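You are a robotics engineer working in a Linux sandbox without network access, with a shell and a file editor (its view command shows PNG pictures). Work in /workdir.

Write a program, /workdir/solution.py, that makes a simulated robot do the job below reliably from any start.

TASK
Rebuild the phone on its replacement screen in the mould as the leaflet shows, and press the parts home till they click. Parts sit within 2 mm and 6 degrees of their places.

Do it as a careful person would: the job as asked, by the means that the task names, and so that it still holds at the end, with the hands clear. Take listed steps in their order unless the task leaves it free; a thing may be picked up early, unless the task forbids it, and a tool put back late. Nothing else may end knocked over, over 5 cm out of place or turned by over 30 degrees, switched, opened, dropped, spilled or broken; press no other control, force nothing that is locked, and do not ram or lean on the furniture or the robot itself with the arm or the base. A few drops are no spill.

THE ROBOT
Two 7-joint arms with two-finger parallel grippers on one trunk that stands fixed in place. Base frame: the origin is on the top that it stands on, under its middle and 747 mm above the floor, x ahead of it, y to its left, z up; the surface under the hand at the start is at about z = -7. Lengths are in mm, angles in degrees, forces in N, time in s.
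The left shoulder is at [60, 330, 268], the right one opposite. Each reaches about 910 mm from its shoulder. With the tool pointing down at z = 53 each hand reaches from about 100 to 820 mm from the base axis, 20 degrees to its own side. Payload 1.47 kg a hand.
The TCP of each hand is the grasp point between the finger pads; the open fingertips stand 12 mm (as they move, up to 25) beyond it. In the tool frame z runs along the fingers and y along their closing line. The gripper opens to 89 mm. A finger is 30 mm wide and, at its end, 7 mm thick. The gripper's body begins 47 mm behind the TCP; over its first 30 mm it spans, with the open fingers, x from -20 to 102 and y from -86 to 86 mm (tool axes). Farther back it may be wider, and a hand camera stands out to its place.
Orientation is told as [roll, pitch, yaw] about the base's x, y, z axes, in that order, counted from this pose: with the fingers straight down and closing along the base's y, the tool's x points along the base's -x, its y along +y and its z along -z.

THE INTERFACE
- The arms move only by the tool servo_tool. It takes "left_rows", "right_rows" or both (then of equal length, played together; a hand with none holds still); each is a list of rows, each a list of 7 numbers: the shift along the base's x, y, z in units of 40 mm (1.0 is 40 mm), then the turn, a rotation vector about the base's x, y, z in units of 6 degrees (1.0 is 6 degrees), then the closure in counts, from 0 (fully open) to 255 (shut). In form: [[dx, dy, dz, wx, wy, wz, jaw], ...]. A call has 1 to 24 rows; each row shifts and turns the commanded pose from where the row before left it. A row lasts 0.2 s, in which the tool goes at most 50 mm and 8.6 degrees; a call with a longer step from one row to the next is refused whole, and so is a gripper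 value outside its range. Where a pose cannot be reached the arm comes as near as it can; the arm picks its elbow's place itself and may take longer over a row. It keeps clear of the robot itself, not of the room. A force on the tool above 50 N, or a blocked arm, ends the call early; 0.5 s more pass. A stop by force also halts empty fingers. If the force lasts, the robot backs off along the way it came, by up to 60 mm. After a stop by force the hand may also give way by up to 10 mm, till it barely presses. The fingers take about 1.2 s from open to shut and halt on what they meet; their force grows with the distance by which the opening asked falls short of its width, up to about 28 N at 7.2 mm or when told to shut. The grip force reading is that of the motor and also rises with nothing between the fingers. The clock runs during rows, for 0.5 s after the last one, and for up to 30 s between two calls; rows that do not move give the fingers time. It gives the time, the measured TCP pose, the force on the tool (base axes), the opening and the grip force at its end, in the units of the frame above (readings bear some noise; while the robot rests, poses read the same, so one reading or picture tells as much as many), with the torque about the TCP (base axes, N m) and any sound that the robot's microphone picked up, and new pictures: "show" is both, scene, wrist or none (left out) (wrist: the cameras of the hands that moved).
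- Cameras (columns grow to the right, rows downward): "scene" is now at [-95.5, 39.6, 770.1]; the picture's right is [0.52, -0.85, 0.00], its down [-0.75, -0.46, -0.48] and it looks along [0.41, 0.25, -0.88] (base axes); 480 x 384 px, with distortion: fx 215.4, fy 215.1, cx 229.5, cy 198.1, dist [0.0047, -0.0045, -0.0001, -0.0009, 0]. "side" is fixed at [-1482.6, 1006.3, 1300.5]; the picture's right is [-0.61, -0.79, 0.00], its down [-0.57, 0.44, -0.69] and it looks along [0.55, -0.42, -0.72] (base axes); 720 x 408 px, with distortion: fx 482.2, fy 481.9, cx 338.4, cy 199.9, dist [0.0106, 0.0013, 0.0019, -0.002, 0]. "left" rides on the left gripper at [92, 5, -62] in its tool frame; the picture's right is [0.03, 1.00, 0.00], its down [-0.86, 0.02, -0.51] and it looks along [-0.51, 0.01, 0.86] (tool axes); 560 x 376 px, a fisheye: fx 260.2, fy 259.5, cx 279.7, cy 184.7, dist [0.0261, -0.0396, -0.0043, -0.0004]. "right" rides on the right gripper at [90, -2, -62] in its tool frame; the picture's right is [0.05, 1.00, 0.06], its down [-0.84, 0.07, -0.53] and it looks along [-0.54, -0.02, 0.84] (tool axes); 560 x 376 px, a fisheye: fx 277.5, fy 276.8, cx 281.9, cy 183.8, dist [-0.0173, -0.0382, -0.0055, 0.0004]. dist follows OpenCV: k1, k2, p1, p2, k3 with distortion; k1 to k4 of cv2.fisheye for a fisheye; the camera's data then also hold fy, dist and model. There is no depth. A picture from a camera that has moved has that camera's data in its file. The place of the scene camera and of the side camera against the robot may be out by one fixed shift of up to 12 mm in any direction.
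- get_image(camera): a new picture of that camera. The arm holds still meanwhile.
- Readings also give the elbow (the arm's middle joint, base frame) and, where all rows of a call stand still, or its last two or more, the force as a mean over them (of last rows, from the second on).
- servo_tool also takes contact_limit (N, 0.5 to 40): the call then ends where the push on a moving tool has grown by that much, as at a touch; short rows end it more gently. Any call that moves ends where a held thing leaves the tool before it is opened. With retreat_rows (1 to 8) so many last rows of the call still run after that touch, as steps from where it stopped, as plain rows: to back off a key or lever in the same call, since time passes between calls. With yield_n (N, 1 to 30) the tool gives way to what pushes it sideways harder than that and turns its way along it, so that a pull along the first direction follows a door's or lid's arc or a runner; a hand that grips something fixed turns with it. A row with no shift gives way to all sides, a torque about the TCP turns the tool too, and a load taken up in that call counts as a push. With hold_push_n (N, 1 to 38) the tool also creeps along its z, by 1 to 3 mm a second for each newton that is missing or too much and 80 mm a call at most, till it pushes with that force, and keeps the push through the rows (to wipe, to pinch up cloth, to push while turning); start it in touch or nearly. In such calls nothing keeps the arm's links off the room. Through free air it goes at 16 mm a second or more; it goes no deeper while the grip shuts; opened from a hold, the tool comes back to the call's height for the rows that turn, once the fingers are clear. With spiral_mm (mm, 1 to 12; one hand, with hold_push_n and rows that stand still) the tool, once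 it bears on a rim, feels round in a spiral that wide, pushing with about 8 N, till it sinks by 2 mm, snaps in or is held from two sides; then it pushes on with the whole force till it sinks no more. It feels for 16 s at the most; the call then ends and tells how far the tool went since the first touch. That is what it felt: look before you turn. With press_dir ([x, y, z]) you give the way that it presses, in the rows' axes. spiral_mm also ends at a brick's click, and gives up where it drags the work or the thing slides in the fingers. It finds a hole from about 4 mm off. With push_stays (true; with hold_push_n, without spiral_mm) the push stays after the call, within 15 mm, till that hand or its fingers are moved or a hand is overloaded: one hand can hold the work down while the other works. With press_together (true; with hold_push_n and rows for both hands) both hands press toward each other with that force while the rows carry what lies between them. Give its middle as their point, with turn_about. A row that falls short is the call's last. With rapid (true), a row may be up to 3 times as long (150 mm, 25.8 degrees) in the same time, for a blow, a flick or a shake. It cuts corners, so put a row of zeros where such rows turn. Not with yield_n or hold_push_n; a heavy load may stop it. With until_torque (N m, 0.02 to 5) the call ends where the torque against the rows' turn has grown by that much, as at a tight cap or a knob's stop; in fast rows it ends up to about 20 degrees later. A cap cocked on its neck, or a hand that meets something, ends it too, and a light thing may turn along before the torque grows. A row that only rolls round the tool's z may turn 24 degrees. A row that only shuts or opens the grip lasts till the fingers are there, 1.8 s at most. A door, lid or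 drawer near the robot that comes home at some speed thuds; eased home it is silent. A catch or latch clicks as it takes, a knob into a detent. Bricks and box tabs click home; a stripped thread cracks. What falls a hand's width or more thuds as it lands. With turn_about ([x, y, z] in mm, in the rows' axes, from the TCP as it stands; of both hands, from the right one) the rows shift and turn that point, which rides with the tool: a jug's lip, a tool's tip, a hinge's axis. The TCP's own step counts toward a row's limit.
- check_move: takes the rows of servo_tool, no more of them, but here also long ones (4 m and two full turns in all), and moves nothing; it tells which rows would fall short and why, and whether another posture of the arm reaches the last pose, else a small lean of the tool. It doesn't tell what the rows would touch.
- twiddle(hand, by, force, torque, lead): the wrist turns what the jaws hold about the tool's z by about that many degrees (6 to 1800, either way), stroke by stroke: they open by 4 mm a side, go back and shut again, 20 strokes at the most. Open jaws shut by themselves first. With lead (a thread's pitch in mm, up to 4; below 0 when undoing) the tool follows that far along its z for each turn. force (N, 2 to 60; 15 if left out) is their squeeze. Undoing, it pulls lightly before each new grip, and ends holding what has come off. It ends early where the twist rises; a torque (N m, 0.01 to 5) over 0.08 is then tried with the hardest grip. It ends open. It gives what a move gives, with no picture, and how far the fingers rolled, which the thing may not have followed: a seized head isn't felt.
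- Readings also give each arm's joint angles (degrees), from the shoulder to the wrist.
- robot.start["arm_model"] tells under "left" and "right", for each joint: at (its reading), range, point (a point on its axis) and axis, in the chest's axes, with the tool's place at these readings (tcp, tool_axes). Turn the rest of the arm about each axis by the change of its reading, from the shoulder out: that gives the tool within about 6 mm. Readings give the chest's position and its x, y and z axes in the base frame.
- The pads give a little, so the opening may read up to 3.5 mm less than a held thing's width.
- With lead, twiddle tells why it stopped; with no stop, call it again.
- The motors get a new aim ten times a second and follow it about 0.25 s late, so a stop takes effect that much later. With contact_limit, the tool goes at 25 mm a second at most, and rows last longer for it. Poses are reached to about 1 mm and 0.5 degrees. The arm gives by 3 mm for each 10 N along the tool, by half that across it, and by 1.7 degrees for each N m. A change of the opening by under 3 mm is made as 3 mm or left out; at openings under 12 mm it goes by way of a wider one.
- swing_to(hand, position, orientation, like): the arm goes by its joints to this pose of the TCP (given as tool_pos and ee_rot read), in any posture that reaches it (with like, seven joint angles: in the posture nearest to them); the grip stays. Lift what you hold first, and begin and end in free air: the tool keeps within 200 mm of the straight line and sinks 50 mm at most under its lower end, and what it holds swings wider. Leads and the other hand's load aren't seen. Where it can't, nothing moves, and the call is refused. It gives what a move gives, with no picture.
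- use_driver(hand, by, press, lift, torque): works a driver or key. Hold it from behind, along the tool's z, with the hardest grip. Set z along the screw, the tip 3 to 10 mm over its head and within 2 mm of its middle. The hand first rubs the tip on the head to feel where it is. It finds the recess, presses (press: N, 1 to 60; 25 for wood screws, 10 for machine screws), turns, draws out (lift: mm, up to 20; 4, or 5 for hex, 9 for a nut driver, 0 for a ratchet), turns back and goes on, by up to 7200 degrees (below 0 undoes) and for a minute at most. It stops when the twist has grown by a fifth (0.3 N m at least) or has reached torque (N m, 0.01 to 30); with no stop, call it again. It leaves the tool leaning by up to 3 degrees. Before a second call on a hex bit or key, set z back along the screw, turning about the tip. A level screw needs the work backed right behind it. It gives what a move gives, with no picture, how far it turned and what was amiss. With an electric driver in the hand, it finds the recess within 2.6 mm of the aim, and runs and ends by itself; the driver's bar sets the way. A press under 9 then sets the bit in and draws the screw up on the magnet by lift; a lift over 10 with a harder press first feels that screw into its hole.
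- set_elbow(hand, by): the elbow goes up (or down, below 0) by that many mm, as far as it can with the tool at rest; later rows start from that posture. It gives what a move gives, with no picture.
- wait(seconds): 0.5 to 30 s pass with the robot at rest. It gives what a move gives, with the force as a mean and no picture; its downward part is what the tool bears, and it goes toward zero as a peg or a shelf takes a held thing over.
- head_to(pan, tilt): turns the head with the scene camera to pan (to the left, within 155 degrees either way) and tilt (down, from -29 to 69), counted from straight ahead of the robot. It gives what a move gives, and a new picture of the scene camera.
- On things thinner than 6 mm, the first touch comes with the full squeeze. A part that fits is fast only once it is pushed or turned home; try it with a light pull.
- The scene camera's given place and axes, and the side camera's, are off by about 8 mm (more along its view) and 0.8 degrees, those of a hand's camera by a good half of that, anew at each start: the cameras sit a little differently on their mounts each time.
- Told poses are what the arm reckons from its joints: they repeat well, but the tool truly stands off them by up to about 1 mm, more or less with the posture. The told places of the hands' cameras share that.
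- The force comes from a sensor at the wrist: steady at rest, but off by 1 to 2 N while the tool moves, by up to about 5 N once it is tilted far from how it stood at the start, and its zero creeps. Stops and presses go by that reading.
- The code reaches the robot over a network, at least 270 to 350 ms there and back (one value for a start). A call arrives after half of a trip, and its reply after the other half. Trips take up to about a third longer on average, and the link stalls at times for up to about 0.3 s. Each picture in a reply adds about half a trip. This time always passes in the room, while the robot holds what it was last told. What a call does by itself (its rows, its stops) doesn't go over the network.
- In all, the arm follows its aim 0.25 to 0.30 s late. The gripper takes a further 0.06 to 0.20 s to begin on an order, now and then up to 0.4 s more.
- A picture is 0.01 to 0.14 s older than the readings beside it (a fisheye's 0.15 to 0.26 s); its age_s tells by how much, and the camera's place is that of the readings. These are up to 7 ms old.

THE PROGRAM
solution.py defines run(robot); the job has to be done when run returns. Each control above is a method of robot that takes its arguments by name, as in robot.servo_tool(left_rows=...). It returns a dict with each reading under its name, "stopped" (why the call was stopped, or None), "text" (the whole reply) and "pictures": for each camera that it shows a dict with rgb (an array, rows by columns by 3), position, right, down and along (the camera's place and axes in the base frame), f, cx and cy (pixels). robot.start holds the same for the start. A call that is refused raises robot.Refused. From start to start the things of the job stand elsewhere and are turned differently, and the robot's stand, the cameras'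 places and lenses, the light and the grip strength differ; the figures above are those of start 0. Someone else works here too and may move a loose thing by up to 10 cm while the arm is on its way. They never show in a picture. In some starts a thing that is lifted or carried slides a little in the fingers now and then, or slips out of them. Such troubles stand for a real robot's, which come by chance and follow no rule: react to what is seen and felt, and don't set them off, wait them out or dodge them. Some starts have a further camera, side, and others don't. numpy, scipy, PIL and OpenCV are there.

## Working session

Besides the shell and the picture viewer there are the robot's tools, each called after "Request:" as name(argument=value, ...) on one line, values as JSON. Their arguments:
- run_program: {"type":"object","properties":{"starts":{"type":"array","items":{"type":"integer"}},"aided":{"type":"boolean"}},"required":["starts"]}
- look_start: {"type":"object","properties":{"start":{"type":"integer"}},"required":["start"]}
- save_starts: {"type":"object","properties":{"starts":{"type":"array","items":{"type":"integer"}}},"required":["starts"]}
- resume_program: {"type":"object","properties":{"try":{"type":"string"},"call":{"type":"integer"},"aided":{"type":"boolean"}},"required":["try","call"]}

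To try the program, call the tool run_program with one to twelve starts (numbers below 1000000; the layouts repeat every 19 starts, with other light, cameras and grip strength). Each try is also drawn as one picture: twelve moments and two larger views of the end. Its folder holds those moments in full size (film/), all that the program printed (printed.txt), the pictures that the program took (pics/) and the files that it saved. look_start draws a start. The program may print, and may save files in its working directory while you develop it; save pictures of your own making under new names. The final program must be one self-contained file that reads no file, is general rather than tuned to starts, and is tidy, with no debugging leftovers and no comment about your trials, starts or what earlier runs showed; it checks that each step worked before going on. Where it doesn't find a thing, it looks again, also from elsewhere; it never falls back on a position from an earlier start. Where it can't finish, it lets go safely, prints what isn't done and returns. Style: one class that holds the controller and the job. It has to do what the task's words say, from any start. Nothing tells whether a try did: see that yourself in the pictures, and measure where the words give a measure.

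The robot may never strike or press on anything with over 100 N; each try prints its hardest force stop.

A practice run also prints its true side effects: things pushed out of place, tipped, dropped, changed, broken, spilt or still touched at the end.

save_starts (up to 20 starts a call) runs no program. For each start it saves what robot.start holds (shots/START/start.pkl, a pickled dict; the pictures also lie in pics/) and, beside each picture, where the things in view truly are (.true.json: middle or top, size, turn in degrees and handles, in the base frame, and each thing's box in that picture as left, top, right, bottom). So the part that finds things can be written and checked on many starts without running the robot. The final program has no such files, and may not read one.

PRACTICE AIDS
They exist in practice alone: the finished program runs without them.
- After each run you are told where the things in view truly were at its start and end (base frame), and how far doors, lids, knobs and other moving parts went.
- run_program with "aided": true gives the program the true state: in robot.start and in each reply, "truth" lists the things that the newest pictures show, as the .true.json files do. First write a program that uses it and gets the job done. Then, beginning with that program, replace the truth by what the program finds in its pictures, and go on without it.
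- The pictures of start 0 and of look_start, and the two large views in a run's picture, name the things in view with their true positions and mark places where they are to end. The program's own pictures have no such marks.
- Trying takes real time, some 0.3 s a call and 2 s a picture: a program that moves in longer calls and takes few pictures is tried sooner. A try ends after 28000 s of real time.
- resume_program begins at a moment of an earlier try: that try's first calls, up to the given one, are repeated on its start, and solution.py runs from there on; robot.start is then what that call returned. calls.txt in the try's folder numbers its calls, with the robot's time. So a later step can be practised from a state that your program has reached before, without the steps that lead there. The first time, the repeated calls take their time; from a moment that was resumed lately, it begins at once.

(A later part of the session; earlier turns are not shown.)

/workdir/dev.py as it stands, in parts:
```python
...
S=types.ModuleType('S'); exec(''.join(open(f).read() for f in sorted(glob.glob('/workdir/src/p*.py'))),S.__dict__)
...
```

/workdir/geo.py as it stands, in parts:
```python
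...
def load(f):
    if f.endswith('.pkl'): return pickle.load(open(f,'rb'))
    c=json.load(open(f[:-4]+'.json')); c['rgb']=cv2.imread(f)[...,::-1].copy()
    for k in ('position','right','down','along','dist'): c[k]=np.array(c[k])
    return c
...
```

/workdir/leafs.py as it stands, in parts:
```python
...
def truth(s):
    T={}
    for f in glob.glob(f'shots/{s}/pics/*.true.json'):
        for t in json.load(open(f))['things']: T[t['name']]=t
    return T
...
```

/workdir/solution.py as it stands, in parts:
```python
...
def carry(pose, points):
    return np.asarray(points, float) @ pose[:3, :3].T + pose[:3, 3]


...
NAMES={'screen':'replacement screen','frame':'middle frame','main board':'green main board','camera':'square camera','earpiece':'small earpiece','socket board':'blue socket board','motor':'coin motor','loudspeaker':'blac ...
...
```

```bash
cd /workdir && cat src/p3_vision.py src/p4_motion.py
```

```text
    # ---- Cameras ----

    def make_shot(self, camera, picture, tool=None, opening=0.0):
        """A picture with all that is needed to measure in it."""
        axes = np.array([picture["right"], picture["down"], picture["along"]], float).T
        told = pose_at(picture["position"], axes=Rotation.from_matrix(axes).as_matrix())
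        shot = SimpleNamespace(camera=camera, lens=picture, told=told, tool=tool, opening=opening,
                               rgb=np.asarray(picture["rgb"], np.float32), blurred={})
        shot.clear = self.clear_pixels(shot)
        return shot

    def eye(self, shot):
        return shot.told @ self.mount[shot.camera]

    def project(self, shot, points):
        """The pixels at which points of the base frame show."""
        eye, lens = self.eye(shot), shot.lens
        x, y, z = np.moveaxis((points - eye[:3, 3]) @ eye[:3, :3], -1, 0)
        k = lens["dist"]
        if lens["model"] == "fisheye":
            r = np.hypot(x, y) + 1e-9
            angle = np.arctan2(r, z)
            a2 = np.minimum(angle, 1.2) ** 2
            gain = angle * (1 + a2 * (k[0] + a2 * (k[1] + a2 * (k[2] + a2 * k[3])))) / r
            u, v = gain * x, gain * y
        else:
            x, y = x / np.maximum(z, 1.0), y / np.maximum(z, 1.0)
            r2 = np.minimum(x * x + y * y, 4.0)
            gain = 1 + r2 * (k[0] + r2 * (k[1] + r2 * k[4]))
            u = gain * x + 2 * k[2] * x * y + k[3] * (r2 + 2 * x * x)
            v = gain * y + 2 * k[3] * x * y + k[2] * (r2 + 2 * y * y)
        return np.stack([lens["f"] * u + lens["cx"], lens["fy"] * v + lens["cy"]], -1)

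    def clear_pixels(self, shot):
        """1 where a picture shows the room, 0 where it shows the gripper or the rim of the lens."""
        clear = np.zeros(shot.rgb.shape[:2], np.uint8)
        clear[2:-2, 2:-2] = 1
        if shot.tool is None:
            return clear
        rows, columns = np.indices(clear.shape)
        clear[np.hypot(columns - shot.lens["cx"], rows - shot.lens["cy"]) > 0.475 * clear.shape[1]] = 0
        slack = 7.0 if np.allclose(self.mount[shot.camera], np.eye(4)) else 0.8
        tip, half = -self.tip_length(shot.opening), shot.opening / 2
        boxes = [(20, -60, 60, 44, 60)]
        for reach, thick, low, high in ((15, 7, 0, 12), (15, 13, 12, 30), (19, 32, 30, 70)):
            boxes += [(reach, half, half + thick, tip + low, tip + high),
                      (reach, -half - thick, -half, tip + low, tip + high)]
        for reach, y0, y1, z0, z1 in boxes:
            spans = [np.linspace(a - slack, b + slack, 3) for a, b in ((-reach, reach), (y0, y1), (z0, z1))]
            points = np.stack(np.meshgrid(*spans), -1).reshape(-1, 3)
            pixels = self.project(shot, carry(shot.tool, points))
            cv2.fillConvexPoly(clear, cv2.convexHull(np.rint(pixels).astype(np.int32)), 0)
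        return clear

    @staticmethod
    def tip_length(opening):
        """How far the fingertips stand beyond the TCP; they swing on links 55 mm long."""
        return float(np.sqrt(55.0 ** 2 - (opening / 2 - 8.9) ** 2)) - 30.0

    def sample(self, shot, points, coarse=1):
        """The colours that a picture shows at a grid of points, and where they are in clear view."""
        if coarse not in shot.blurred:
            shot.blurred[coarse] = blur(shot.rgb, 0.7 * coarse) if coarse > 1 else shot.rgb
        pixels = self.project(shot, points).astype(np.float32)
        colours = cv2.remap(shot.blurred[coarse], pixels, None, cv2.INTER_LINEAR, borderMode=cv2.BORDER_REPLICATE)
        return colours, cv2.remap(shot.clear, pixels, None, cv2.INTER_NEAREST).astype(np.float32)

    # ---- Drawn models ----

    def model(self, *names):
        """The convex slabs that draw one thing, or several as they sit together in the mould."""
        if names in self.models:
            return self.models[names]
        slabs, paints = [], []
        for name in names:
            shift = SEATS[name] if len(names) > 1 else (0, 0, 0)
            for colour, x0, x1, y0, y1, z0, z1, radius, *wall in SHAPES[name]:
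                pieces = [outline(x0, x1, y0, y1, radius)]
                if wall:
                    outer, w = pieces[0], wall[0]
                    inner = outline(x0 + w, x1 - w, y0 + w, y1 - w, radius - w)
                    pieces = [np.array([outer[k - 1], outer[k], inner[k], inner[k - 1]]) for k in range(len(outer))]
                if (name, colour) not in paints:
                    paints.append((name, colour))
                levels = np.linspace(z0, z1, int((z1 - z0) / 3) + 2)
                slabs += [SimpleNamespace(corners=np.r_[at_height(piece, high), at_height(piece, low)] + shift,
                                          paint=paints.index((name, colour)), capped=high == z1, thick=high > low)
                          for low, high in zip(levels, levels[1:]) for piece in pieces]
        slabs.sort(key=lambda slab: round(slab.corners[0, 2], 3))
        corners = np.concatenate([slab.corners for slab in slabs])
        face = np.median([slab.corners[0, 2] for slab in slabs if slab.capped])
        colours = np.array([np.multiply(COLOURS[colour], shade) for _, colour in paints for shade in (1, 0.55)])
        self.models[names] = SimpleNamespace(slabs=slabs, corners=corners, face=face,
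                                             colours=colours.astype(np.float32))
        return self.models[names]

    @staticmethod
    def paint(canvas, model, pixels, first=1):
        """Draws the numbers of a model's paints, from the lowest slab up, given the pixels of its corners."""
        pixels = np.rint(np.clip(pixels, -4000, 8000) * 16).astype(np.int32)
        start = 0
        for slab in model.slabs:
            corners = pixels[start:start + len(slab.corners)]
            start += len(corners)
            if slab.thick:
                cv2.fillConvexPoly(canvas, cv2.convexHull(corners), first + 2 * slab.paint + 1, cv2.LINE_8, 4)
            if slab.capped:
                cv2.fillConvexPoly(canvas, corners[:len(corners) // 2], first + 2 * slab.paint, cv2.LINE_8, 4)

    def compare(self, shot, model, pose, coarse=1, backdrop=None):
        """Draws a model where the picture should show it, and tells how it would have to move to match.

        Gives the normal equations of a shift, a turn and a growth (in percent) of the model, and its
        likeness to the picture. A backdrop is a further (model, pose) that lies under it and stays put.
        """
        eye = self.eye(shot)[:3, 3]
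        along = unit(pose[:3, 3] - eye)
        right = unit(pose[:3, 0] - along * (along @ pose[:3, 0]))
        axes = np.array([right, np.cross(along, right), along]).T
        focal, fine = shot.lens["f"] / coarse, 4

        def flatten(points):
            local = (points - eye) @ axes
            return focal * local[..., :2] / np.maximum(local[..., 2:], 20.0)

        corners = flatten(carry(pose, model.corners * self.scale))
        origin = np.floor(np.maximum(corners.min(0), -1.2 * focal)) - 8
        width, height = (np.minimum(corners.max(0), 1.2 * focal) + 9 - origin).astype(int)
        columns, rows = np.meshgrid(np.arange(width) + origin[0], np.arange(height) + origin[1])
        rays = np.dstack([columns, rows, np.full_like(rows, focal)]) @ axes.T
        seen, clear = self.sample(shot, eye + rays, coarse)

        canvas = np.zeros((height * fine, width * fine), np.uint8)
        colours = model.colours
        if backdrop:
            behind = flatten(carry(backdrop[1], backdrop[0].corners * self.scale))
            self.paint(canvas, backdrop[0], (behind - origin + 0.5) * fine - 0.5, 1 + len(colours))
            colours = np.r_[colours, backdrop[0].colours]
        self.paint(canvas, model, (corners - origin + 0.5) * fine - 0.5)
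        used = np.flatnonzero(np.bincount(canvas[::2, ::2].ravel())[1:])
        shares = np.dstack([blur(cv2.resize(cv2.compare(canvas, int(k) + 1, cv2.CMP_EQ), (width, height),
                                            interpolation=cv2.INTER_AREA).astype(np.float32) / 255, 0.95)
                            for k in used])
        own = shares[..., used < len(model.colours)].sum(-1)
        weight = clear * (own > 0.03)
        result = SimpleNamespace(normal=np.zeros((7, 7)), pull=np.zeros(7), likeness=0.0,
                                 visible=float((own * clear).sum() / (own.sum() + 1e-6)))
        if (own * clear).sum() < 12:
            return result

        bare = np.clip(1 - shares.sum(-1), 0, 1)
        outside = clear * (bare > 0.97) + np.float32(1e-5)
        room = blur(seen * outside[..., None], 2.0) * (bare / blur(outside, 2.0))[..., None]
        table = (shares * clear[..., None]).reshape(-1, len(used))
        moments, sums = table.T @ table, table.T @ (seen - room).reshape(-1, 3)
        nominal = colours[used]
        nominal = nominal * (nominal * sums).sum(0) / (nominal * (moments @ nominal)).sum(0)
        fitted = np.linalg.solve(moments + 3 * np.eye(len(used)), sums + 3 * nominal).astype(np.float32)
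        drawn = shares @ fitted + room
        light = blur((seen * drawn).sum(-1) * clear + 1, 6.0) / blur((drawn * drawn).sum(-1) * clear + 1, 6.0)
        drawn *= light[..., None]

        def detail(image):
            smooth = blur(image * clear[..., None], 3.5) / (blur(clear, 3.5)[..., None] + 1e-4)
            return (image - smooth)[weight > 0]

        a, b = detail(tones(blur(seen, 0.7))), detail(tones(blur(shares @ nominal + room, 0.7)))
        result.likeness = float((a * b).sum() / np.sqrt((a * a + 0.05 * b * b).sum() * (b * b).sum() + 1e-6))
        result.seen, result.drawn, result.clear, result.fitted = seen, drawn, clear, (used, fitted, np.diag(moments))  # DEV

        error = detail(drawn - seen)
        slopes = np.stack([detail(cv2.Sobel(drawn, -1, dx, 1 - dx, ksize=1) / 2) for dx in (1, 0)], -1)
        strength = (slopes ** 2).sum((1, 2))
        misfit = (error ** 2).sum(-1)
        noise = float((misfit * strength).sum() / (strength.sum() + 1e-6)) + 4.0
        result.cost = float(np.sqrt(misfit + 100).sum() - 10 * len(misfit))  # DEV
        result.error = (seen - drawn, flatten, origin, eye, axes, focal)  # DEV
        keep = strength > 0.15 * strength.mean()
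        trust = 1 / (noise + 0.7 * misfit[keep]) / 20

        inverse = np.linalg.inv(pose)
        start, ways = carry(inverse, eye), rays[weight > 0][keep] @ pose[:3, :3]
        points = start + ways * ((model.face * self.scale - start[2]) / np.minimum(ways[:, 2], -1.0))[:, None]
        motions = [np.broadcast_to(axis, points.shape) for axis in np.eye(3)]
        motions += [np.cross(np.radians(axis), points) for axis in np.eye(3)] + [points / 100]
        here = flatten(carry(pose, points))
        flow = np.stack([(flatten(carry(pose, points + 0.01 * motion)) - here) * 100 for motion in motions], -1)
        jacobian = (slopes[keep] @ flow).reshape(-1, 7)
        weighted = jacobian * np.repeat(trust, 3)[:, None]
        result.normal, result.pull = weighted.T @ jacobian, weighted.T @ error[keep].ravel()
        return result

    def fit(self, shots, model, guess, spread, levels=(3, 2, 1), backdrop=None, calibrate=False, resize=False,
            start=None):
        """The pose near a guess at which a model best matches some pictures.

        spread tells how far the guess may be off, along and about the model's axes. With calibrate the
        place of the camera on its hand is fitted as well, with resize the size of the phone.
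        """
        pose, camera = (guess if start is None else start).copy(), shots[0].camera
        spreads = np.r_[spread, 3.0 if resize else 1e-4, MOUNT_SPREAD if calibrate else np.full(6, 1e-4)]
        wobble = np.diag(np.square(ARM_WOBBLE)) * (len(shots) > 1)
        for coarse in levels:
            for _ in range(8):
                normal = np.diag(spreads ** -2.0)
                offsets = np.r_[between(guess, pose), 100 * (self.scale - 1) * resize,
                                between(np.eye(4), self.mount[camera]) * calibrate]
                pull = -normal @ offsets
                matches = [self.compare(shot, model, pose, coarse, backdrop) for shot in shots]
                for shot, match in zip(shots, matches):
                    seen_from = np.linalg.inv(self.eye(shot)) @ pose
                    link = np.eye(7, 13)
                    for k, nudge in enumerate(np.eye(6) * 0.01):
                        link[:6, 7 + k] = 100 * between(seen_from, moved(np.eye(4), -nudge) @ seen_from)
                    softened = np.linalg.inv(np.eye(7) + match.normal @ wobble)
                    normal += link.T @ softened @ match.normal @ link
                    pull += link.T @ softened @ match.pull
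                step = np.linalg.solve(normal, pull)
                pose = moved(pose, step[:6])
                if resize:
                    self.scale *= 1 + step[6] / 100
                if calibrate:
                    self.mount[camera] = moved(self.mount[camera], step[7:])
                if np.abs(step).max() < 0.04 * coarse ** 2:
                    break
        visible = np.array([match.visible for match in matches])
        likeness = float(visible @ [match.likeness for match in matches] / (visible.sum() + 1e-6))
        return SimpleNamespace(pose=pose, likeness=likeness, visible=float(visible.max()),
                               matches=matches,  # DEV
                               doubt=np.sqrt(np.diag(np.linalg.inv(normal))[:6]))

    def search(self, shot, name, centre, radius, count=3):
        """Level poses, within a radius of a centre, at which a picture looks most like a thing."""
        model = self.model(name)
        corners = model.corners[:, :2] * self.scale
        length = np.ptp(corners, axis=0).max()
        pixel = np.linalg.norm(self.eye(shot)[:3, 3] - centre) / shot.lens["f"]
        cell = max(length / 44, 0.8 * pixel, 0.7)
        half = np.ceil(np.abs(corners).max(0) / cell + (0 if name == "mould" else 2)).astype(int)
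        canvas = np.zeros(4 * (2 * half[::-1] + 1), np.uint8)
        self.paint(canvas, model, (corners / cell + half + 0.5) * 4 - 0.5)

        reach = int(radius / cell)
        size = reach + int(np.hypot(*half)) + 1
        across = np.arange(-size, size + 1) * cell
        grid = np.dstack([*np.meshgrid(across, across), np.full((len(across),) * 2, model.face)]) + centre
        seen, clear = self.sample(shot, grid, max(1, int(cell / pixel)))
        if not clear.any():
            return []
        grounds = [COLOURS["grey"], np.median(seen[clear > 0], axis=0)]
        seen = tones(np.where(clear[..., None] > 0, blur(seen, 0.6), grounds[1]))
        stamps = [tones(blur(cv2.resize(np.r_[[ground], model.colours].astype(np.float32)[canvas],
                                        tuple(2 * half + 1), interpolation=cv2.INTER_AREA),
                             float(np.hypot(0.6, pixel / cell)))) for ground in grounds]
        rows, columns = np.indices((2 * reach + 1,) * 2) - reach
        beyond = np.hypot(rows, columns) > reach
        peaks = []
        for yaw in np.arange(0, SYMMETRY.get(name, 360), np.clip(300 * cell / length, 7.5, 22.5)):
            axes = turn([0, 0, yaw])[:2, :2]
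            warp = np.c_[axes, size - axes @ (reach + half)]
            view = cv2.warpAffine(seen, warp, tuple(2 * (reach + half) + 1),
                                  flags=cv2.INTER_LINEAR | cv2.WARP_INVERSE_MAP, borderMode=cv2.BORDER_REPLICATE)
            window = tuple(2 * half + 1)
            energy = cv2.blur(view * view, window) - cv2.blur(view, window) ** 2
            energy = energy[half[1]:-half[1], half[0]:-half[0]].sum(-1) * np.prod(window)
            for stamp in stamps:
                stamp = stamp - stamp.mean((0, 1))
                own = float((stamp ** 2).sum())
                score = cv2.matchTemplate(view, stamp, cv2.TM_CCORR) / np.sqrt(own * (np.abs(energy) + 0.1 * own))
                score[beyond] = 0
                top = (score == cv2.dilate(score, np.ones((9, 9)))) & (score > 0.3)
                peaks += [(value, centre + np.r_[axes @ (column, row) * cell, 0], yaw)
                          for value, column, row in sorted(zip(score[top], columns[top], rows[top]))[-count:]]
        found = []
        for value, position, yaw in sorted(peaks, key=lambda peak: -peak[0]):
            if len(found) < count and all(np.linalg.norm(position - other.pose[:3, 3]) > length / 3
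                                          for other in found):
                found.append(SimpleNamespace(pose=pose_at(position, yaw), score=float(value)))
        return found

    # ---- Arms ----

    def tool(self, hand):
        """The measured pose of a TCP; its axes are those of the base when the fingers point down at yaw 0."""
        axes = Rotation.from_euler("xyz", self.reading[hand + "_ee_rot"], degrees=True).as_matrix()
        return pose_at(self.reading[hand + "_tool_pos"], axes=axes)

    def opening(self, hand):
        return float(self.reading[hand + "_gripper_width"])

    def joints(self, hand):
        return np.array(self.reading[hand + "_joint angles"], float)

    def shoulder(self, hand):
        return np.array(self.robot.start["arm_model"][hand]["point"][0][:2], float)

    def polar(self, hand, position):
        """The distance and the bearing of a place from a shoulder."""
        x, y = np.asarray(position)[:2] - self.shoulder(hand)
        return float(np.hypot(x, y)), float(np.degrees(np.arctan2(y, x)))

    def around(self, hand, distance, bearing, z):
        return np.r_[self.shoulder(hand) + distance * turn([0, 0, bearing])[:2, 0], z]

    def wrist_for(self, hand, pose):
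        """The angle of the last joint that a pose takes with the elbow up, counted like a yaw."""
        return wrap(yaw_of(pose) - self.polar(hand, pose[:3, 3])[1] + 180)

    def wrist_now(self, hand):
        joint = SIDE[hand] * self.joints(hand)[6]
        return joint + wrap(self.wrist_for(hand, self.aim[hand]) - joint)

    def note(self, reply):
        """Keeps the readings and the sounds of a reply."""
        self.reading = reply
        for line in reply["text"].split("\n"):  # DEV
            if not line.startswith(("left_", "right_", "chest", "head", "clock", "stops so far")) and "joints allow" not in line and "as much as was asked" not in line:  # DEV
                print("     |", reply["clock"], line.replace("the force on the tool changed by as much as was asked; the commanded pose now lies on the row's line, as far along as the tool got", "touch")[:260])  # DEV
        return reply

    def rows_to(self, hand, poses):
        rows, last = [], self.aim[hand]
        for pose in poses:
            spin = Rotation.from_matrix(pose[:3, :3] @ last[:3, :3].T).as_rotvec(degrees=True)
            rows.append([float(v) for v in np.r_[(pose[:3, 3] - last[:3, 3]) / 40, spin / 6]] + [self.jaw[hand]])
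            last = pose
        return rows

    def play(self, hand, poses, show=None, **options):
        """Takes a hand through poses, one a row. Tells whether it got to the last."""
        for first in range(0, len(poses), 24):
            chunk = poses[first:first + 24]
            if show and first + 24 >= len(poses):
                options["show"] = show
            reply = self.note(self.robot.servo_tool(**{hand + "_rows": self.rows_to(hand, chunk)}, **options))
            self.aim[hand] = chunk[-1].copy()
            short = "out of reach" in reply["text"] and np.abs(between(chunk[-1], self.tool(hand))).max() > 1.5
            if reply["stopped"] or short:
                self.aim[hand] = self.tool(hand)
                return False
        return True

    @staticmethod
    def line(start, end, stride):
        """Poses that lead straight from one pose to another."""
        twist = between(start, end)
        count = int(max(np.linalg.norm(twist[:3]) / stride, np.linalg.norm(twist[3:]) / min(8.0, stride))) + 1
        return [moved(start, twist * k / count) for k in range(1, count + 1)]

    def crossing(self, hand, start, end, wrist, stride):
        """Poses from one pose to another that keep off the arm's own base and the stop of its last joint."""
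        (near, bearing), (far, end_bearing) = self.polar(hand, start[:3, 3]), self.polar(hand, end[:3, 3])
        spin = self.wrist_for(hand, end) - wrist
        lean = [Rotation.from_matrix(turn([0, 0, -yaw_of(p)]) @ p[:3, :3]).as_rotvec(degrees=True)
                for p in (start, end)]
        shares = np.linspace(0, 1, 101)
        points = start[:3, 3] + np.outer(shares, end[:3, 3] - start[:3, 3])
        reach, bearings = np.array([self.polar(hand, point) for point in points]).T
        reach = np.maximum(reach, np.interp(shares, [0, 1], [min(near, 250), min(far, 250)]))
        points = np.array([self.around(hand, *place) for place in zip(reach, bearings, points[:, 2])])
        track = np.c_[points, yaw_of(start) + bearings - bearing + spin * shares,
                      lean[0] + np.outer(shares, lean[1] - lean[0])]
        steps = np.diff(track, axis=0)
        effort = np.r_[0, np.cumsum(np.maximum(np.linalg.norm(steps[:, :3], axis=1) / stride,
                                               np.linalg.norm(steps[:, 3:], axis=1) / 7.5) + 1e-9)]
        marks = np.linspace(0, effort[-1], int(effort[-1]) + 2)[1:]
        track = np.array([np.interp(marks, effort, column) for column in track.T]).T
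        return [pose_at(row[:3], axes=turn([0, 0, row[3]]) @ turn(row[4:])) for row in track]

    def route(self, hand, goal, height, start=None, stride=40.0):
        """Poses that lead up to a height if need be, across and down to a goal."""
        wrist = self.wrist_now(hand) if start is None else self.wrist_for(hand, start)
        start = self.aim[hand] if start is None else start
        above_start, above_goal = start.copy(), goal.copy()
        above_start[2, 3], above_goal[2, 3] = max(start[2, 3], height), max(goal[2, 3], height)
        poses = self.line(start, above_start, 20.0) if start[2, 3] < height else []
        poses += self.crossing(hand, above_start, above_goal, wrist, stride)
        return poses + ([above_goal] + self.line(above_goal, goal, 15.0) if goal[2, 3] < height else [])

    def swing(self, hand, pose):
        """Takes an arm by its joints to a pose, with the elbow up."""
        bearing = self.polar(hand, pose[:3, 3])[1]
        like = [-SIDE[hand] * bearing, -15, 0, 140, 0, 55, SIDE[hand] * self.wrist_for(hand, pose)]
        try:
            self.note(self.robot.swing_to(hand=hand, position=[float(v) for v in pose[:3, 3]],
                                          orientation=[0.0, 0.0, yaw_of(pose)], like=[float(v) for v in like]))
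        except self.robot.Refused as refusal:
            print("swing refused", refusal)  # DEV
            return False
        self.aim[hand] = self.tool(hand) if self.reading["stopped"] else pose.copy()
        return not self.reading["stopped"]
```

```bash
cd /workdir && cat x0.py x1.py dev.py sh.py d2.py leafs.py
```

```text
import re,pickle
np.set_printoptions(precision=2,suppress=True,linewidth=200)
NAMES={'screen':'replacement screen','frame':'middle frame','main board':'green main board','camera':'square camera','earpiece':'small earpiece','socket board':'blue socket board','motor':'coin motor','loudspeaker':'black loudspeaker','battery':'flat battery','shield':'steel shield','cover':'blue rear cover'}
def pp(P): return np.r_[P[:3,3],Rotation.from_matrix(P[:3,:3]).as_euler('xyz',degrees=True)]
def keep(B,h,name):
    p=dict(B.reading['pictures'][h]); p['truth']=B.reading.get('truth'); p['read']={k:v for k,v in B.reading.items() if k not in('pictures','truth','arm_model')}
    pickle.dump(p,open(f'{name}.pkl','wb'))
TR={}
def truth(B):
    for t in B.reading.get('truth') or []: TR[t['name']]=t
def look(B,h,g,name,height=0):
    B.play(h,B.route(h,g,height)+[g]*4,show='wrist'); keep(B,h,name); truth(B)
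    return B.make_shot(h,B.reading['pictures'][h],B.tool(h),B.opening(h))
def jaws(B,h,w):
    B.jaw[h]=int(round(255*(1-w/88.8))); B.play(h,[B.aim[h]]*2)
def go(B,h,r,az,z,w,**k):
    g=pose_at(B.around(h,r,az,z),az+w+180); return B.play(h,B.route(h,g,z)+[g]*2,**k)
def up(P,dz):
    Q=P.copy(); Q[2,3]+=dz; return Q
CAL={'left':([276.737, -144.034, 17.315,-89.413],[0.244, -0.573, -1.718, 0.186, 0.555, 0.525]),'right':([276.133, -143.883, 17.315,-88.95],[2.131, -3.56, 4.135, -0.145, 0.099, 0.088])}
GUESS={'screen':(301,-339,-173),'earpiece':(330,107,45),'motor':(325,224,41),'frame':(308,-434,-173),'main board':(247,149,36),'camera':(380,153,-117),'socket board':(280,60,19),'loudspeaker':(229,6,71),'battery':(170,77,47),'shield':(284,188,33),'cover':(317,-525,-176)}
def setup(robot):
    B=PhoneBuilder(robot); B.scale=.996; B.M={}
    for h in HANDS:
        B.mount[h]=moved(np.eye(4),np.array(CAL[h][1])); B.M[h]=pose_at(CAL[h][0][:3],CAL[h][0][3]); B.jaw[h]=int(round(255*(1-B.opening(h)/88.8)))
        B.aim[h]=B.tool(h)
    return B
def rel(B,h,n):
    t=TR.get(NAMES[n]); 
    return (carry(np.linalg.inv(B.M[h]),t['centre']).round(1).tolist(),round(wrap(t['yaw']-yaw_of(B.M[h]))),t['tilt'],(np.array(t['foot_top_z'])-17.3).round(1).tolist()) if t else None
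def pick(B,h,n,gyaw,off,lift=0.0):
    """gyaw: tool yaw in the part's frame; off: TCP in the part's frame; lift: tips above the part's bottom"""
    tag=n.replace(' ','_'); x,y,yaw=GUESS[n]; P=pose_at([x,y,8 if n=='cover' else 11],yaw); m=B.model(n); seat=B.M[h]@pose_at(np.multiply(SEATS[n],B.scale))
    gyaw=min((gyaw,gyaw+180),key=lambda g:max(abs(B.wrist_for(h,p@pose_at([0,0,0],g))) for p in (P,seat)))
    loc=m.corners*B.scale@turn([0,0,gyaw]); width=np.ptp(loc[:,1]); jaws(B,h,88.8)
    w=B.wrist_for(h,P@pose_at([0,0,0],gyaw)); d=-np.sign(w)
    shots=[look(B,h,P@pose_at([0,0,z],gyaw+dy)@pose_at([u,0,0]),f'{tag}_v{i}',70) for i,(dy,u,z) in enumerate(((170*d,20,55),(85*d,50,55),(0,20,55)))]
    r=B.fit(shots,m,P,[3,3,3,.01,.01,3]); print(n,'found',pp(r.pose),round(r.likeness,2),r.doubt[:3],'guess',pp(P)); P=r.pose
    G=pose_at([*off,lift+B.tip_length(width)],gyaw); g=P@G
    jaws(B,h,max(width+12,16)); B.play(h,B.line(B.aim[h],up(g,6),15)+[up(g,6)]*2)
    B.aim[h]=B.tool(h); B.play(h,B.line(B.aim[h],g,1.5)+[g]*4,contact_limit=3,show='wrist'); keep(B,h,tag+'_pre'); print(' down',between(g,B.tool(h)))
    B.jaw[h]=255; B.play(h,[g]*6,show='wrist'); keep(B,h,tag+'_grip'); print(' grip',round(width,1),B.opening(h),B.reading[h+'_finger_force'],B.reading[h+'_force'],between(g,B.tool(h)))
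    G=np.linalg.inv(P)@B.tool(h); assert B.opening(h)>width-4
    s=look(B,h,up(g,25),tag+'_held'); r=B.fit([s],m,B.tool(h)@np.linalg.inv(G),[2,2,.01,.01,.01,2],levels=(2,1))
    print(' held',between(B.tool(h)@np.linalg.inv(G),r.pose),round(r.likeness,2),r.visible,B.opening(h))
    G=np.linalg.inv(r.pose)@B.tool(h); print(' G',pp(G).round(2).tolist())
    return G
def place(B,h,n,G,stop=-2,err=(0,0,0)):
    tag=n.replace(' ','_'); seat=B.M[h]@pose_at(np.multiply(SEATS[n],B.scale))@pose_at([*err[:2],0],err[2]); g=seat@G; g=pose_at(g[:3,3],yaw_of(g))
    look(B,h,up(g,10),tag+'_above',60); print(' above',between(up(g,10),B.tool(h)),B.opening(h)); assert not B.reading['stopped']
    B.play(h,B.line(B.aim[h],up(g,stop),1.0)+[up(g,stop)]*2,contact_limit=2,show='wrist'); keep(B,h,tag+'_down'); print(' down',between(g,B.tool(h)),B.reading[h+'_force'])
    jaws(B,h,max(B.opening(h)+7,13)); look(B,h,up(g,20),tag+'_left'); print(' left',rel(B,h,n))
def view(B,h,n,tag,below):
    seat=B.M[h]@pose_at(np.multiply(SEATS[n],B.scale)); az=B.polar(h,seat[:3,3])[1]; jaws(B,h,88.8); d=np.sign(B.wrist_now(h))
    shots=[look(B,h,pose_at(seat[:3,3]+[0,0,50],az+180+w)@pose_at([u,0,0]),f'{tag}_s{i}') for i,(w,u) in enumerate(((90*d,25),(0,50),(-90*d,25)))]
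    r=B.fit(shots,B.model(n),seat,[2,2,2,3,3,3],levels=(2,1),backdrop=(B.model('mould',*below),B.M[h])); print(' sits',between(seat,r.pose),round(r.likeness,2),rel(B,h,n))
def press(B,h,n,yaw,off,top=42):
    seat=B.M[h]@pose_at(np.multiply(SEATS[n],B.scale)); g=min((seat@pose_at([*off,36],a) for a in (yaw,yaw+180)),key=lambda p:abs(B.wrist_for(h,p)))
    jaws(B,h,0); B.play(h,B.route(h,g,0)+[g]*3); B.play(h,B.line(g,up(g,-16),1.0),contact_limit=2)
    print(' touch z',round(B.tool(h)[2,3]-17.315-24.6,2),end=' '); t=B.tool(h); r=unit(t[:2,3]-B.shoulder(h))
    for k in range(20):
        F=np.array(B.reading[h+'_force']); g=B.aim[h].copy(); g[:3,3]+=[*(F[:2]*0.15-r*0.6),-2]
        B.play(h,[g]*2); F=np.array(B.reading[h+'_force'])
        print('%.0f/%.0f %.1f;'%(F[2],F[:2]@r,B.tool(h)[2,3]-t[2,3]),end=' ')
        if 'heard' in B.reading['text'] or F[2]>top: break
    print({k:v for k,v in B.reading.items() if 'hear' in k or 'sound' in k})
    B.play(h,B.line(B.aim[h],t,5)+B.line(t,up(t,25),10))
import glob,types,sys,time,os
from geo import *
np.set_printoptions(precision=2,suppress=True,linewidth=200)
S=types.ModuleType('S'); exec(''.join(open(f).read() for f in sorted(glob.glob('/workdir/src/p*.py'))),S.__dict__)
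from scipy.spatial.transform import Rotation as Rot
def shot_of(B,f,h):
    p=pickle.load(open(f,'rb')); r=p['read']
    tool=S.pose_at(r[h+'_tool_pos'],axes=Rot.from_euler('xyz',r[h+'_ee_rot'],degrees=True).as_matrix())
    s=B.make_shot(h,p,tool,r[h+'_gripper_width']); s.truth=p.get('truth'); return s
def pp(P): return np.r_[P[:3,3],Rot.from_matrix(P[:3,:3]).as_euler('xyz',degrees=True)]
def viz(m,z=2,g=1.3):
    a=m.seen*(0.5+0.5*m.clear[...,None])*g; e=128+3*(m.seen-m.drawn)*m.clear[...,None]
    return cv2.resize(np.clip(np.hstack([a,m.drawn*g,e]),0,255).astype(np.uint8),None,fx=z,fy=z,interpolation=cv2.INTER_CUBIC)
NAMES={'screen':'replacement screen','frame':'middle frame','main board':'green main board','camera':'square camera','earpiece':'small earpiece','socket board':'blue socket board','motor':'coin motor','loudspeaker':'black loudspeaker','battery':'flat battery','shield':'steel shield','cover':'blue rear cover'}
def fake(s=9): return S.PhoneBuilder(types.SimpleNamespace(start=pickle.load(open(f'/workdir/shots/{s}/start.pkl','rb'))))
def cam(B,s): E=B.eye(s); return dict(s.lens,position=E[:3,3],right=E[:3,0],down=E[:3,1],along=E[:3,2])
def gam(im,g=.65): return (255*(np.clip(im,0,255)/255.)**g).astype(np.uint8)
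from dev import *
# sh.py run ncol zoom names...   crop around the middle
run,n,z=sys.argv[1],int(sys.argv[2]),float(sys.argv[3])
d=glob.glob(f'runs/{run}*')[0]
ims=[]
for k in sys.argv[4:]:
    im=load(f'{d}/{k}.pkl')['rgb'][60:330,110:450]
    im=np.clip(255*(im/255.)**0.7,0,255).astype(np.uint8)
    ims.append(label(cv2.resize(im,None,fx=z,fy=z,interpolation=cv2.INTER_CUBIC),k))
save('a',grid(ims,n))
from dev import *
CAL={'left':([276.737, -144.034, 17.315,-89.413],[0.244, -0.573, -1.718, 0.186, 0.555, 0.525]),'right':([276.133, -143.883, 17.315,-88.95],[2.131, -3.56, 4.135, -0.145, 0.099, 0.088])}
B=fake(2); B.scale=.996; M={}
for h in S.HANDS: B.mount[h]=S.moved(np.eye(4),np.array(CAL[h][1])); M[h]=S.pose_at(CAL[h][0][:3],CAL[h][0][3])
from dev import *
def truth(s):
    T={}
    for f in glob.glob(f'shots/{s}/pics/*.true.json'):
        for t in json.load(open(f))['things']: T[t['name']]=t
    return T
if __name__=='__main__':
  ims=[]
  for s in sorted(map(int,os.listdir('shots')),key=lambda s:(s%19,s)):
    T=truth(s); t=T['leaflet']; d=pickle.load(open(f'shots/{s}/start.pkl','rb'))
    if s%19 in(9,4): print(s,[(T[n]['centre'],T[n]['yaw'],T[n]['size'][0]) for n in ('middle frame','flat battery','leaflet')])
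    assert all(x['tilt']==0 for x in T.values())
    a=np.radians(t['yaw']); ex=np.array([np.cos(a),np.sin(a),0]); n=np.array([-ex[1],ex[0],0]); W,D,H=t['size']
    up=n*D/2+[0,0,H]; L=np.linalg.norm(up)
    im=plane(d['pictures']['scene'],np.array(t['centre'])-n*D/4,ex,up/L,W*1.08,L*1.1,W/290).astype(float)
    ims.append(label(np.clip(im/np.percentile(im,90,axis=(0,1))*230,0,255).astype(np.uint8),s,(255,0,0)))
  save('a',grid(ims[:30],6))
```

```bash
cd /workdir && cat geo.py lay.py t4.py t1.py; python3 lay.py | head -80; ls runs
```

```text
import numpy as np, cv2, pickle, json
def project(c,P):
    P=np.asarray(P,float); d=P-np.asarray(c['position'])
    x=d@np.asarray(c['right']); y=d@np.asarray(c['down']); z=d@np.asarray(c['along']); k=c['dist']
    if c['model']=='fisheye':
        r=np.hypot(x,y)+1e-12; t=np.arctan2(r,z); t2=t*t
        td=t*(1+t2*(k[0]+t2*(k[1]+t2*(k[2]+t2*k[3]))))
        td=np.where(t<1.25,td,9)
        u,v=td*x/r,td*y/r
    else:
        z=np.maximum(z,1e-3); a,b=x/z,y/z; r2=np.minimum(a*a+b*b,4)
        g=1+r2*(k[0]+r2*(k[1]+r2*k[4]))
        u=a*g+2*k[2]*a*b+k[3]*(r2+2*a*a); v=b*g+k[2]*(r2+2*b*b)+2*k[3]*a*b
    return np.stack([c['f']*u+c['cx'],c['fy']*v+c['cy']],-1)
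def plane(c,o,ex,ey,w,h,res):
    """picture of a plane, ex to the right, ey up; centre o"""
    nx,ny=int(round(w/res)),int(round(h/res))
    a=(np.arange(nx)-(nx-1)/2)*res; b=-(np.arange(ny)-(ny-1)/2)*res
    P=np.asarray(o,float)+a[None,:,None]*np.asarray(ex,float)+b[:,None,None]*np.asarray(ey,float)
    uv=project(c,P).astype(np.float32)
    return cv2.remap(c['rgb'],uv[...,0],uv[...,1],cv2.INTER_CUBIC)
def ortho(c,o,yaw,w,h,res):
    a=np.radians(yaw); return plane(c,o,[np.cos(a),np.sin(a),0],[-np.sin(a),np.cos(a),0],w,h,res)
def load(f):
    if f.endswith('.pkl'): return pickle.load(open(f,'rb'))
    c=json.load(open(f[:-4]+'.json')); c['rgb']=cv2.imread(f)[...,::-1].copy()
    for k in ('position','right','down','along','dist'): c[k]=np.array(c[k])
    return c
def save(n,im): cv2.imwrite(f'/workdir/v/{n}.png',np.ascontiguousarray(im[...,::-1] if im.ndim==3 else im))
def grid(ims,n,pad=2):
    h=max(i.shape[0] for i in ims)+pad; w=max(i.shape[1] for i in ims)+pad
    out=np.full((h*((len(ims)+n-1)//n),w*n,3),60,np.uint8)
    for k,i in enumerate(ims):
        if i.ndim==2: i=np.dstack([i]*3)
        out[k//n*h:k//n*h+i.shape[0],k%n*w:k%n*w+i.shape[1]]=i
    return out
def label(im,t,col=(255,255,0)):
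    im=np.ascontiguousarray(im); cv2.putText(im,str(t),(2,12),0,0.45,col,1,cv2.LINE_AA); return im
def ticks(im,res,step=10):
    im=np.ascontiguousarray(im); h,w=im.shape[:2]
    for k in range(-60,61):
        x=int(round((w-1)/2+k*step/res)); y=int(round((h-1)/2-k*step/res))
        if 0<=x<w: cv2.line(im,(x,h-1),(x,h-8),(0,255,255),1); cv2.putText(im,str(k*step),(x-10,h-10),0,0.35,(0,255,255),1)
        if 0<=y<h: cv2.line(im,(0,y),(8,y),(0,255,255),1); cv2.putText(im,str(k*step),(10,y+4),0,0.35,(0,255,255),1)
        for j in range(-60,61):
            y=int(round((h-1)/2-j*step/res))
            if 0<=x<w and 0<=y<h: im[y:y+2,x:x+2]=(0,255,255)
    return im
from leafs import *
for s in range(19):
    T=truth(s); B=fake(s); o=[]
    for k,n in NAMES.items():
        if n in T:
            r=[B.polar(h,T[n]['centre'])[0] for h in S.HANDS]; o.append('%3d/%3d'%tuple(r))
        else: o.append('   -   ')
    sh=B.make_shot('scene',B.robot.start['pictures']['scene'])
    c=B.search(sh,'mould',np.array([280,0,15.]),520,1)[0].pose
    print('%2d'%s,'M(%4d,%4d,%4d)'%(c[0,3],c[1,3],S.yaw_of(c)),'%3d/%3d |'%tuple(B.polar(h,c[:3,3])[0] for h in S.HANDS),' '.join(o),T['middle frame']['size'][0] if 'middle frame' in T else '')
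print(list(NAMES))
from leafs import *
MM={}
for s in range(19):
    T=truth(s); B=fake(s)
    sh=B.make_shot('scene',B.robot.start['pictures']['scene'])
    F=[B.fit([sh],B.model('mould'),c.pose,[20,20,.01,.01,.01,10],levels=(1,1)) for c in B.search(sh,'mould',np.array([280,0,15.]),520,4)]
    M=F[0].pose; z=T['middle frame']['foot_top_z'][0]+6.5; e=sh.told[:3,3]; M[:3,3]=e+(M[:3,3]-e)*(z-e[2])/(M[2,3]-e[2]); MM[s]=M
    I=np.linalg.inv(M); P=np.array([S.carry(I,T[n]['centre']) for n in NAMES.values() if n in T])
    L=T['leaflet']; Lp=S.pose_at(L['centre'],L['yaw']); c=S.carry(I@Lp,[[-L['size'][0]/2,-L['size'][1]/2,0],[L['size'][0]/2,-L['size'][1]/2,0]])[:,:2]
    a,b=P[P[:,0]<0],P[P[:,0]>0]
    print('%2d'%s,np.array([f.likeness for f in F]),'x',a[:,0].min().round(),a[:,0].max().round(),b[:,0].min().round(),b[:,0].max().round(),'y',P[:,1].min().round(),P[:,1].max().round(),'leaf',c.round().ravel(),'shoulders',*[S.carry(I,np.r_[B.shoulder(h),0])[:2].round() for h in S.HANDS])
pickle.dump(MM,open('moulds.pkl','wb'))
T=truth(18); B=fake(18)
for k,n in NAMES.items(): print(k,T[n]['centre'][:2],T[n]['yaw'],np.round(B.polar('left',T[n]['centre'])),end='; ')
from dev import *
ims=[]
for h in ('left','right'):
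  for idx in (range(12),range(16),(1,2,3,4,8,10),(0,1,2,10,11)):
    B=S.PhoneBuilder(None)
    sh=[shot_of(B,f'runs/004_start9/{h}{i}.pkl',h) for i in idx]
    t=time.time()
    r=B.fit(sh,B.model('mould'),S.pose_at([286,-3,15],-89),[9,9,9,.01,.01,9],levels=(8,4,2),calibrate=True,resize=True)
    for s in sh: s.clear=B.clear_pixels(s)
    r=B.fit(sh,B.model('mould'),r.pose,[9,9,9,.1,.1,9],levels=(1,),calibrate=True,resize=True)
    print(h,len(sh),pp(r.pose),S.between(np.eye(4),B.mount[h]),round(B.scale,4),round(r.likeness,2),round(time.time()-t,1))
  ims+=[viz(m,1.3) for m in r.matches[1:2]]
save('a',grid(ims,1))
 0 M( 276, 287, -90) 220/654 | 288/888 220/797 357/422 424/305 368/342 306/391 452/360 243/449 281/479 409/387 362/973 119.0
 1 M( 259, -92, -52) 467/309 | 236/453 331/383 741/366 855/425 775/303 640/245 839/345 704/268 644/341 800/391 153/513 118.0
 2 M( 257,-137, -90) 507/275 | 711/241 803/268 260/514 365/579 350/513 348/447 285/614 365/376 275/421 265/564 892/322 120.0
 3 M( 296, 173,-135) 283/556 | 402/278 465/196 443/773 328/721 368/773 468/889 390/682 415/828 511/857 414/725 354/372 123.0
 4 M( 251, -19, -82) 398/365 | 234/528 236/617 679/263 759/225 705/193 640/170 769/301 589/174 586/255 716/274 265/709 122.0
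 5 M( 318, 268, -90) 265/651 | 269/801 325/896 429/344 508/242    -    291/440    -    332/375 371/444 469/292 380/975 119.0
 6 M( 284, 266, -97) 233/636 | 495/278 407/340 323/915 198/817    -    370/1010 253/812 313/948 400/1009 289/869 321/419 123.0
 7 M( 294, 171, -97) 283/554 | 197/726 283/829 505/295 586/229 485/227 430/284 542/173 369/348 430/378 539/266 369/920 118.0
 8 M( 203, 302, -90) 145/648 | 316/945 246/861 349/398 431/321 336/344 220/463 393/288 280/400 282/478 389/361 394/1030 116.0
 9 M( 295, -15, -90) 417/392 | 329/596 257/648 682/254 768/253 675/160 620/173 729/165 558/210 605/282 725/249 188/698 118.0
10 M( 280, -30, -90) 422/371 | 183/592 238/498 699/229 738/132 682/132 625/163 792/222 571/206 632/266 750/218 166/679 118.0
11 M( 207, 306, -90) 149/653 | 231/810 283/890 344/394 420/294 309/368 251/441 365/304 210/501 292/489 380/349 355/982 121.0
12 M( 272,  45, -90) 354/431 | 173/619 222/530 677/241 699/126 647/145 543/234 761/223 590/185 608/284 712/220 164/718 122.0
13 M( 172, 245, -90) 141/586 | 204/739 232/832 420/393 506/327 413/320 301/425 467/276 353/372 348/462 465/358 288/919 122.0
14 M( 302, -82, -82) 478/346 | 321/581 236/617 741/275 842/301 739/187 605/199 802/215 675/181 653/285 788/280 169/670 118.0
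15 M( 345,   0, -90) 436/436 | 234/656 259/578 711/271 791/252 674/184 622/221 726/166 567/277 644/326 743/255 238/747 119.0
16 M( 314,  38, -90) 387/447 | 283/640 298/727 653/243 757/252 662/151 524/212 725/162 599/170 561/278 708/239 342/818 120.0
17 M( 245, 291, -90) 189/648 | 259/814 323/904 471/401 500/277 444/327 330/442    -    382/384 395/470 510/363 394/992 123.0
18 M( 260,  22, -90) 366/406 | 595/171 492/234 125/630 117/723 208/689 229/627 207/744 265/571 187/544 112/668 698/170 121.0
['screen', 'frame', 'main board', 'camera', 'earpiece', 'socket board', 'motor', 'loudspeaker', 'battery', 'shield', 'cover']
002_start9
003_start9
004_start9
005_start9
007_start9
008_start9
009_start11
009_start13
009_start8
010_start2
011_start2
012_start2
013_start2
014_start2
015_start2
016_start2
017_start2
018_start2
019_start2
020_start2
021_start2
022_start2
023_start2
024_start8
```

View /workdir/start0/pics/000_scene.png

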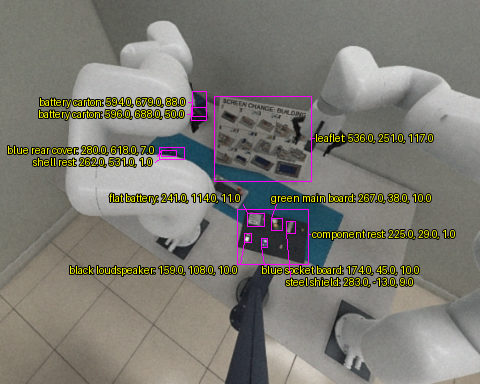

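```bash
cd /workdir && ls runs/010_start2 | head -40; grep -n "def run" -A45 runs/010_start2/solution.py 2>/dev/null | head -70; head -c 1500 runs/010_start2/printed.txt; cat > t5.py <<'E'
from leafs import *
MM=pickle.load(open('moulds.pkl','rb'))
for s in range(19):
    T=truth(s); I=np.linalg.inv(MM[s]); o=[]
    for n,t in T.items():
        if n in NAMES.values() or 'rest' in n: continue
        o.append('%s %s %s'%(n[:14],S.carry(I,t['centre'])[:2].round().astype(int).tolist(),np.array(t['size']).round().astype(int).tolist()))
    print(s,'; '.join(o))
E
python3 t5.py
```

```text
cal_left0.pkl
cal_left1.pkl
cal_left2.pkl
cal_left3.pkl
cal_left4.pkl
cal_left5.pkl
cal_right0.pkl
cal_right1.pkl
cal_right2.pkl
cal_right3.pkl
cal_right4.pkl
cal_right5.pkl
calls.txt
film
film.png
pics
printed.txt
solution.py
638:def run(robot):
639-    B=PhoneBuilder(robot); truth(B)
640-    for h in HANDS:
641-        r,az=B.polar(h,B.aim[h][:3,3])
642-        go(B,h,320,az,370,float(np.clip(B.wrist_now(h),-100,100))); B.swing(h,B.aim[h])
643-        go(B,h,320,SIDE[h]*20,300,0)
644-    M=pose_at([257,-137,15],-90)
645-    for h in HANDS:
646-        az=B.polar(h,M[:3,3])[1]; shots=[]
647-        for i,(w,u,z) in enumerate(((-140,10,110),(-90,10,60),(-30,20,130),(30,10,60),(90,20,110),(140,10,60))):
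648-            yaw=az+w+180; shots.append(look(B,h,pose_at(M[:3,3]+turn([0,0,yaw])@[u,0,z],yaw),f'cal_{h}{i}'))
649-        r=B.fit(shots,B.model('mould'),M,[15,15,9,.01,.01,9],levels=(8,4,2),calibrate=True,resize=True)
650-        for s in shots: s.clear=B.clear_pixels(s)
651-        r=B.fit(shots,B.model('mould'),r.pose,[9,9,9,.01,.01,9],levels=(1,),calibrate=True,resize=True); M=r.pose
652-        jaws(B,h,20); g=pose_at(M[:3,3]+[0,0,45],yaw_of(M)+180*(abs(B.wrist_for(h,M))>90))
653-        B.play(h,B.route(h,g,0)+[g]*2); B.play(h,B.line(g,up(g,-40),2),contact_limit=2)
654-        z=B.tool(h)[2,3]-B.tip_length(B.opening(h)); dz=z-M[2,3]; M[2,3]=z
655-        B.mount[h][:3,3]+=shots[0].told[:3,:3].T@[0,0,dz]
656-        print('CAL',h,list(pp(M).round(3)),list(between(np.eye(4),B.mount[h]).round(3)),B.scale,r.likeness,dz)
657-        go(B,h,320,SIDE[h]*20,200,0); jaws(B,h,88.8)
     | 63.6 stopped in row 15 (left hand): touch
CAL left [np.float64(256.445), np.float64(-139.958), np.float64(17.311), np.float64(-0.0), np.float64(-0.001), np.float64(-90.622)] [np.float64(0.125), np.float64(1.213), np.float64(6.752), np.float64(0.494), np.float64(-0.565), np.float64(-0.396)] 0.9559446531696926 0.029022835227966302 -4.605741085552342
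     | 107.5 stopped in row 12 (right hand): touch
CAL right [np.float64(256.785), np.float64(-140.657), np.float64(17.317), np.float64(-0.0), np.float64(-0.001), np.float64(-91.764)] [np.float64(-2.558), np.float64(-2.279), np.float64(-1.315), np.float64(0.549), np.float64(0.166), np.float64(0.114)] 0.9899450807001103 0.032823466657982366 0.3006477315516598
0 leaflet [40, 255] [392, 180, 248]; battery carton [-397, 315] [144, 94, 38]
1 leaflet [110, 239] [396, 182, 250]
2 battery carton [-358, 328] [144, 99, 38]; leaflet [20, 338] [401, 184, 253]
3 leaflet [-110, 281] [394, 181, 249]
4 leaflet [-18, 310] [406, 186, 257]; battery carton [-360, 342] [142, 100, 40]
5 leaflet [-25, 297] [390, 179, 247]
6 leaflet [73, 301] [397, 182, 251]
7 leaflet [-36, 263] [434, 199, 274]; battery carton [-369, 337] [139, 94, 40]
8 leaflet [119, 263] [452, 207, 286]
9 leaflet [37, 244] [419, 192, 265]
10 leaflet [15, 222] [448, 206, 283]; battery carton [-401, 307] [149, 98, 38]
11 leaflet [0, 281] [419, 192, 264]
12 leaflet [85, 292] [389, 178, 246]
13 leaflet [137, 298] [404, 185, 255]
14 leaflet [66, 210] [396, 182, 250]
15 leaflet [-2, 248] [427, 196, 270]
16 leaflet [110, 241] [443, 203, 280]
17 leaflet [145, 298] [404, 185, 255]; battery carton [-354, 334] [150, 93, 39]
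18 leaflet [84, 271] [392, 180, 247]; battery carton [-419, 337] [145, 100, 38]
```

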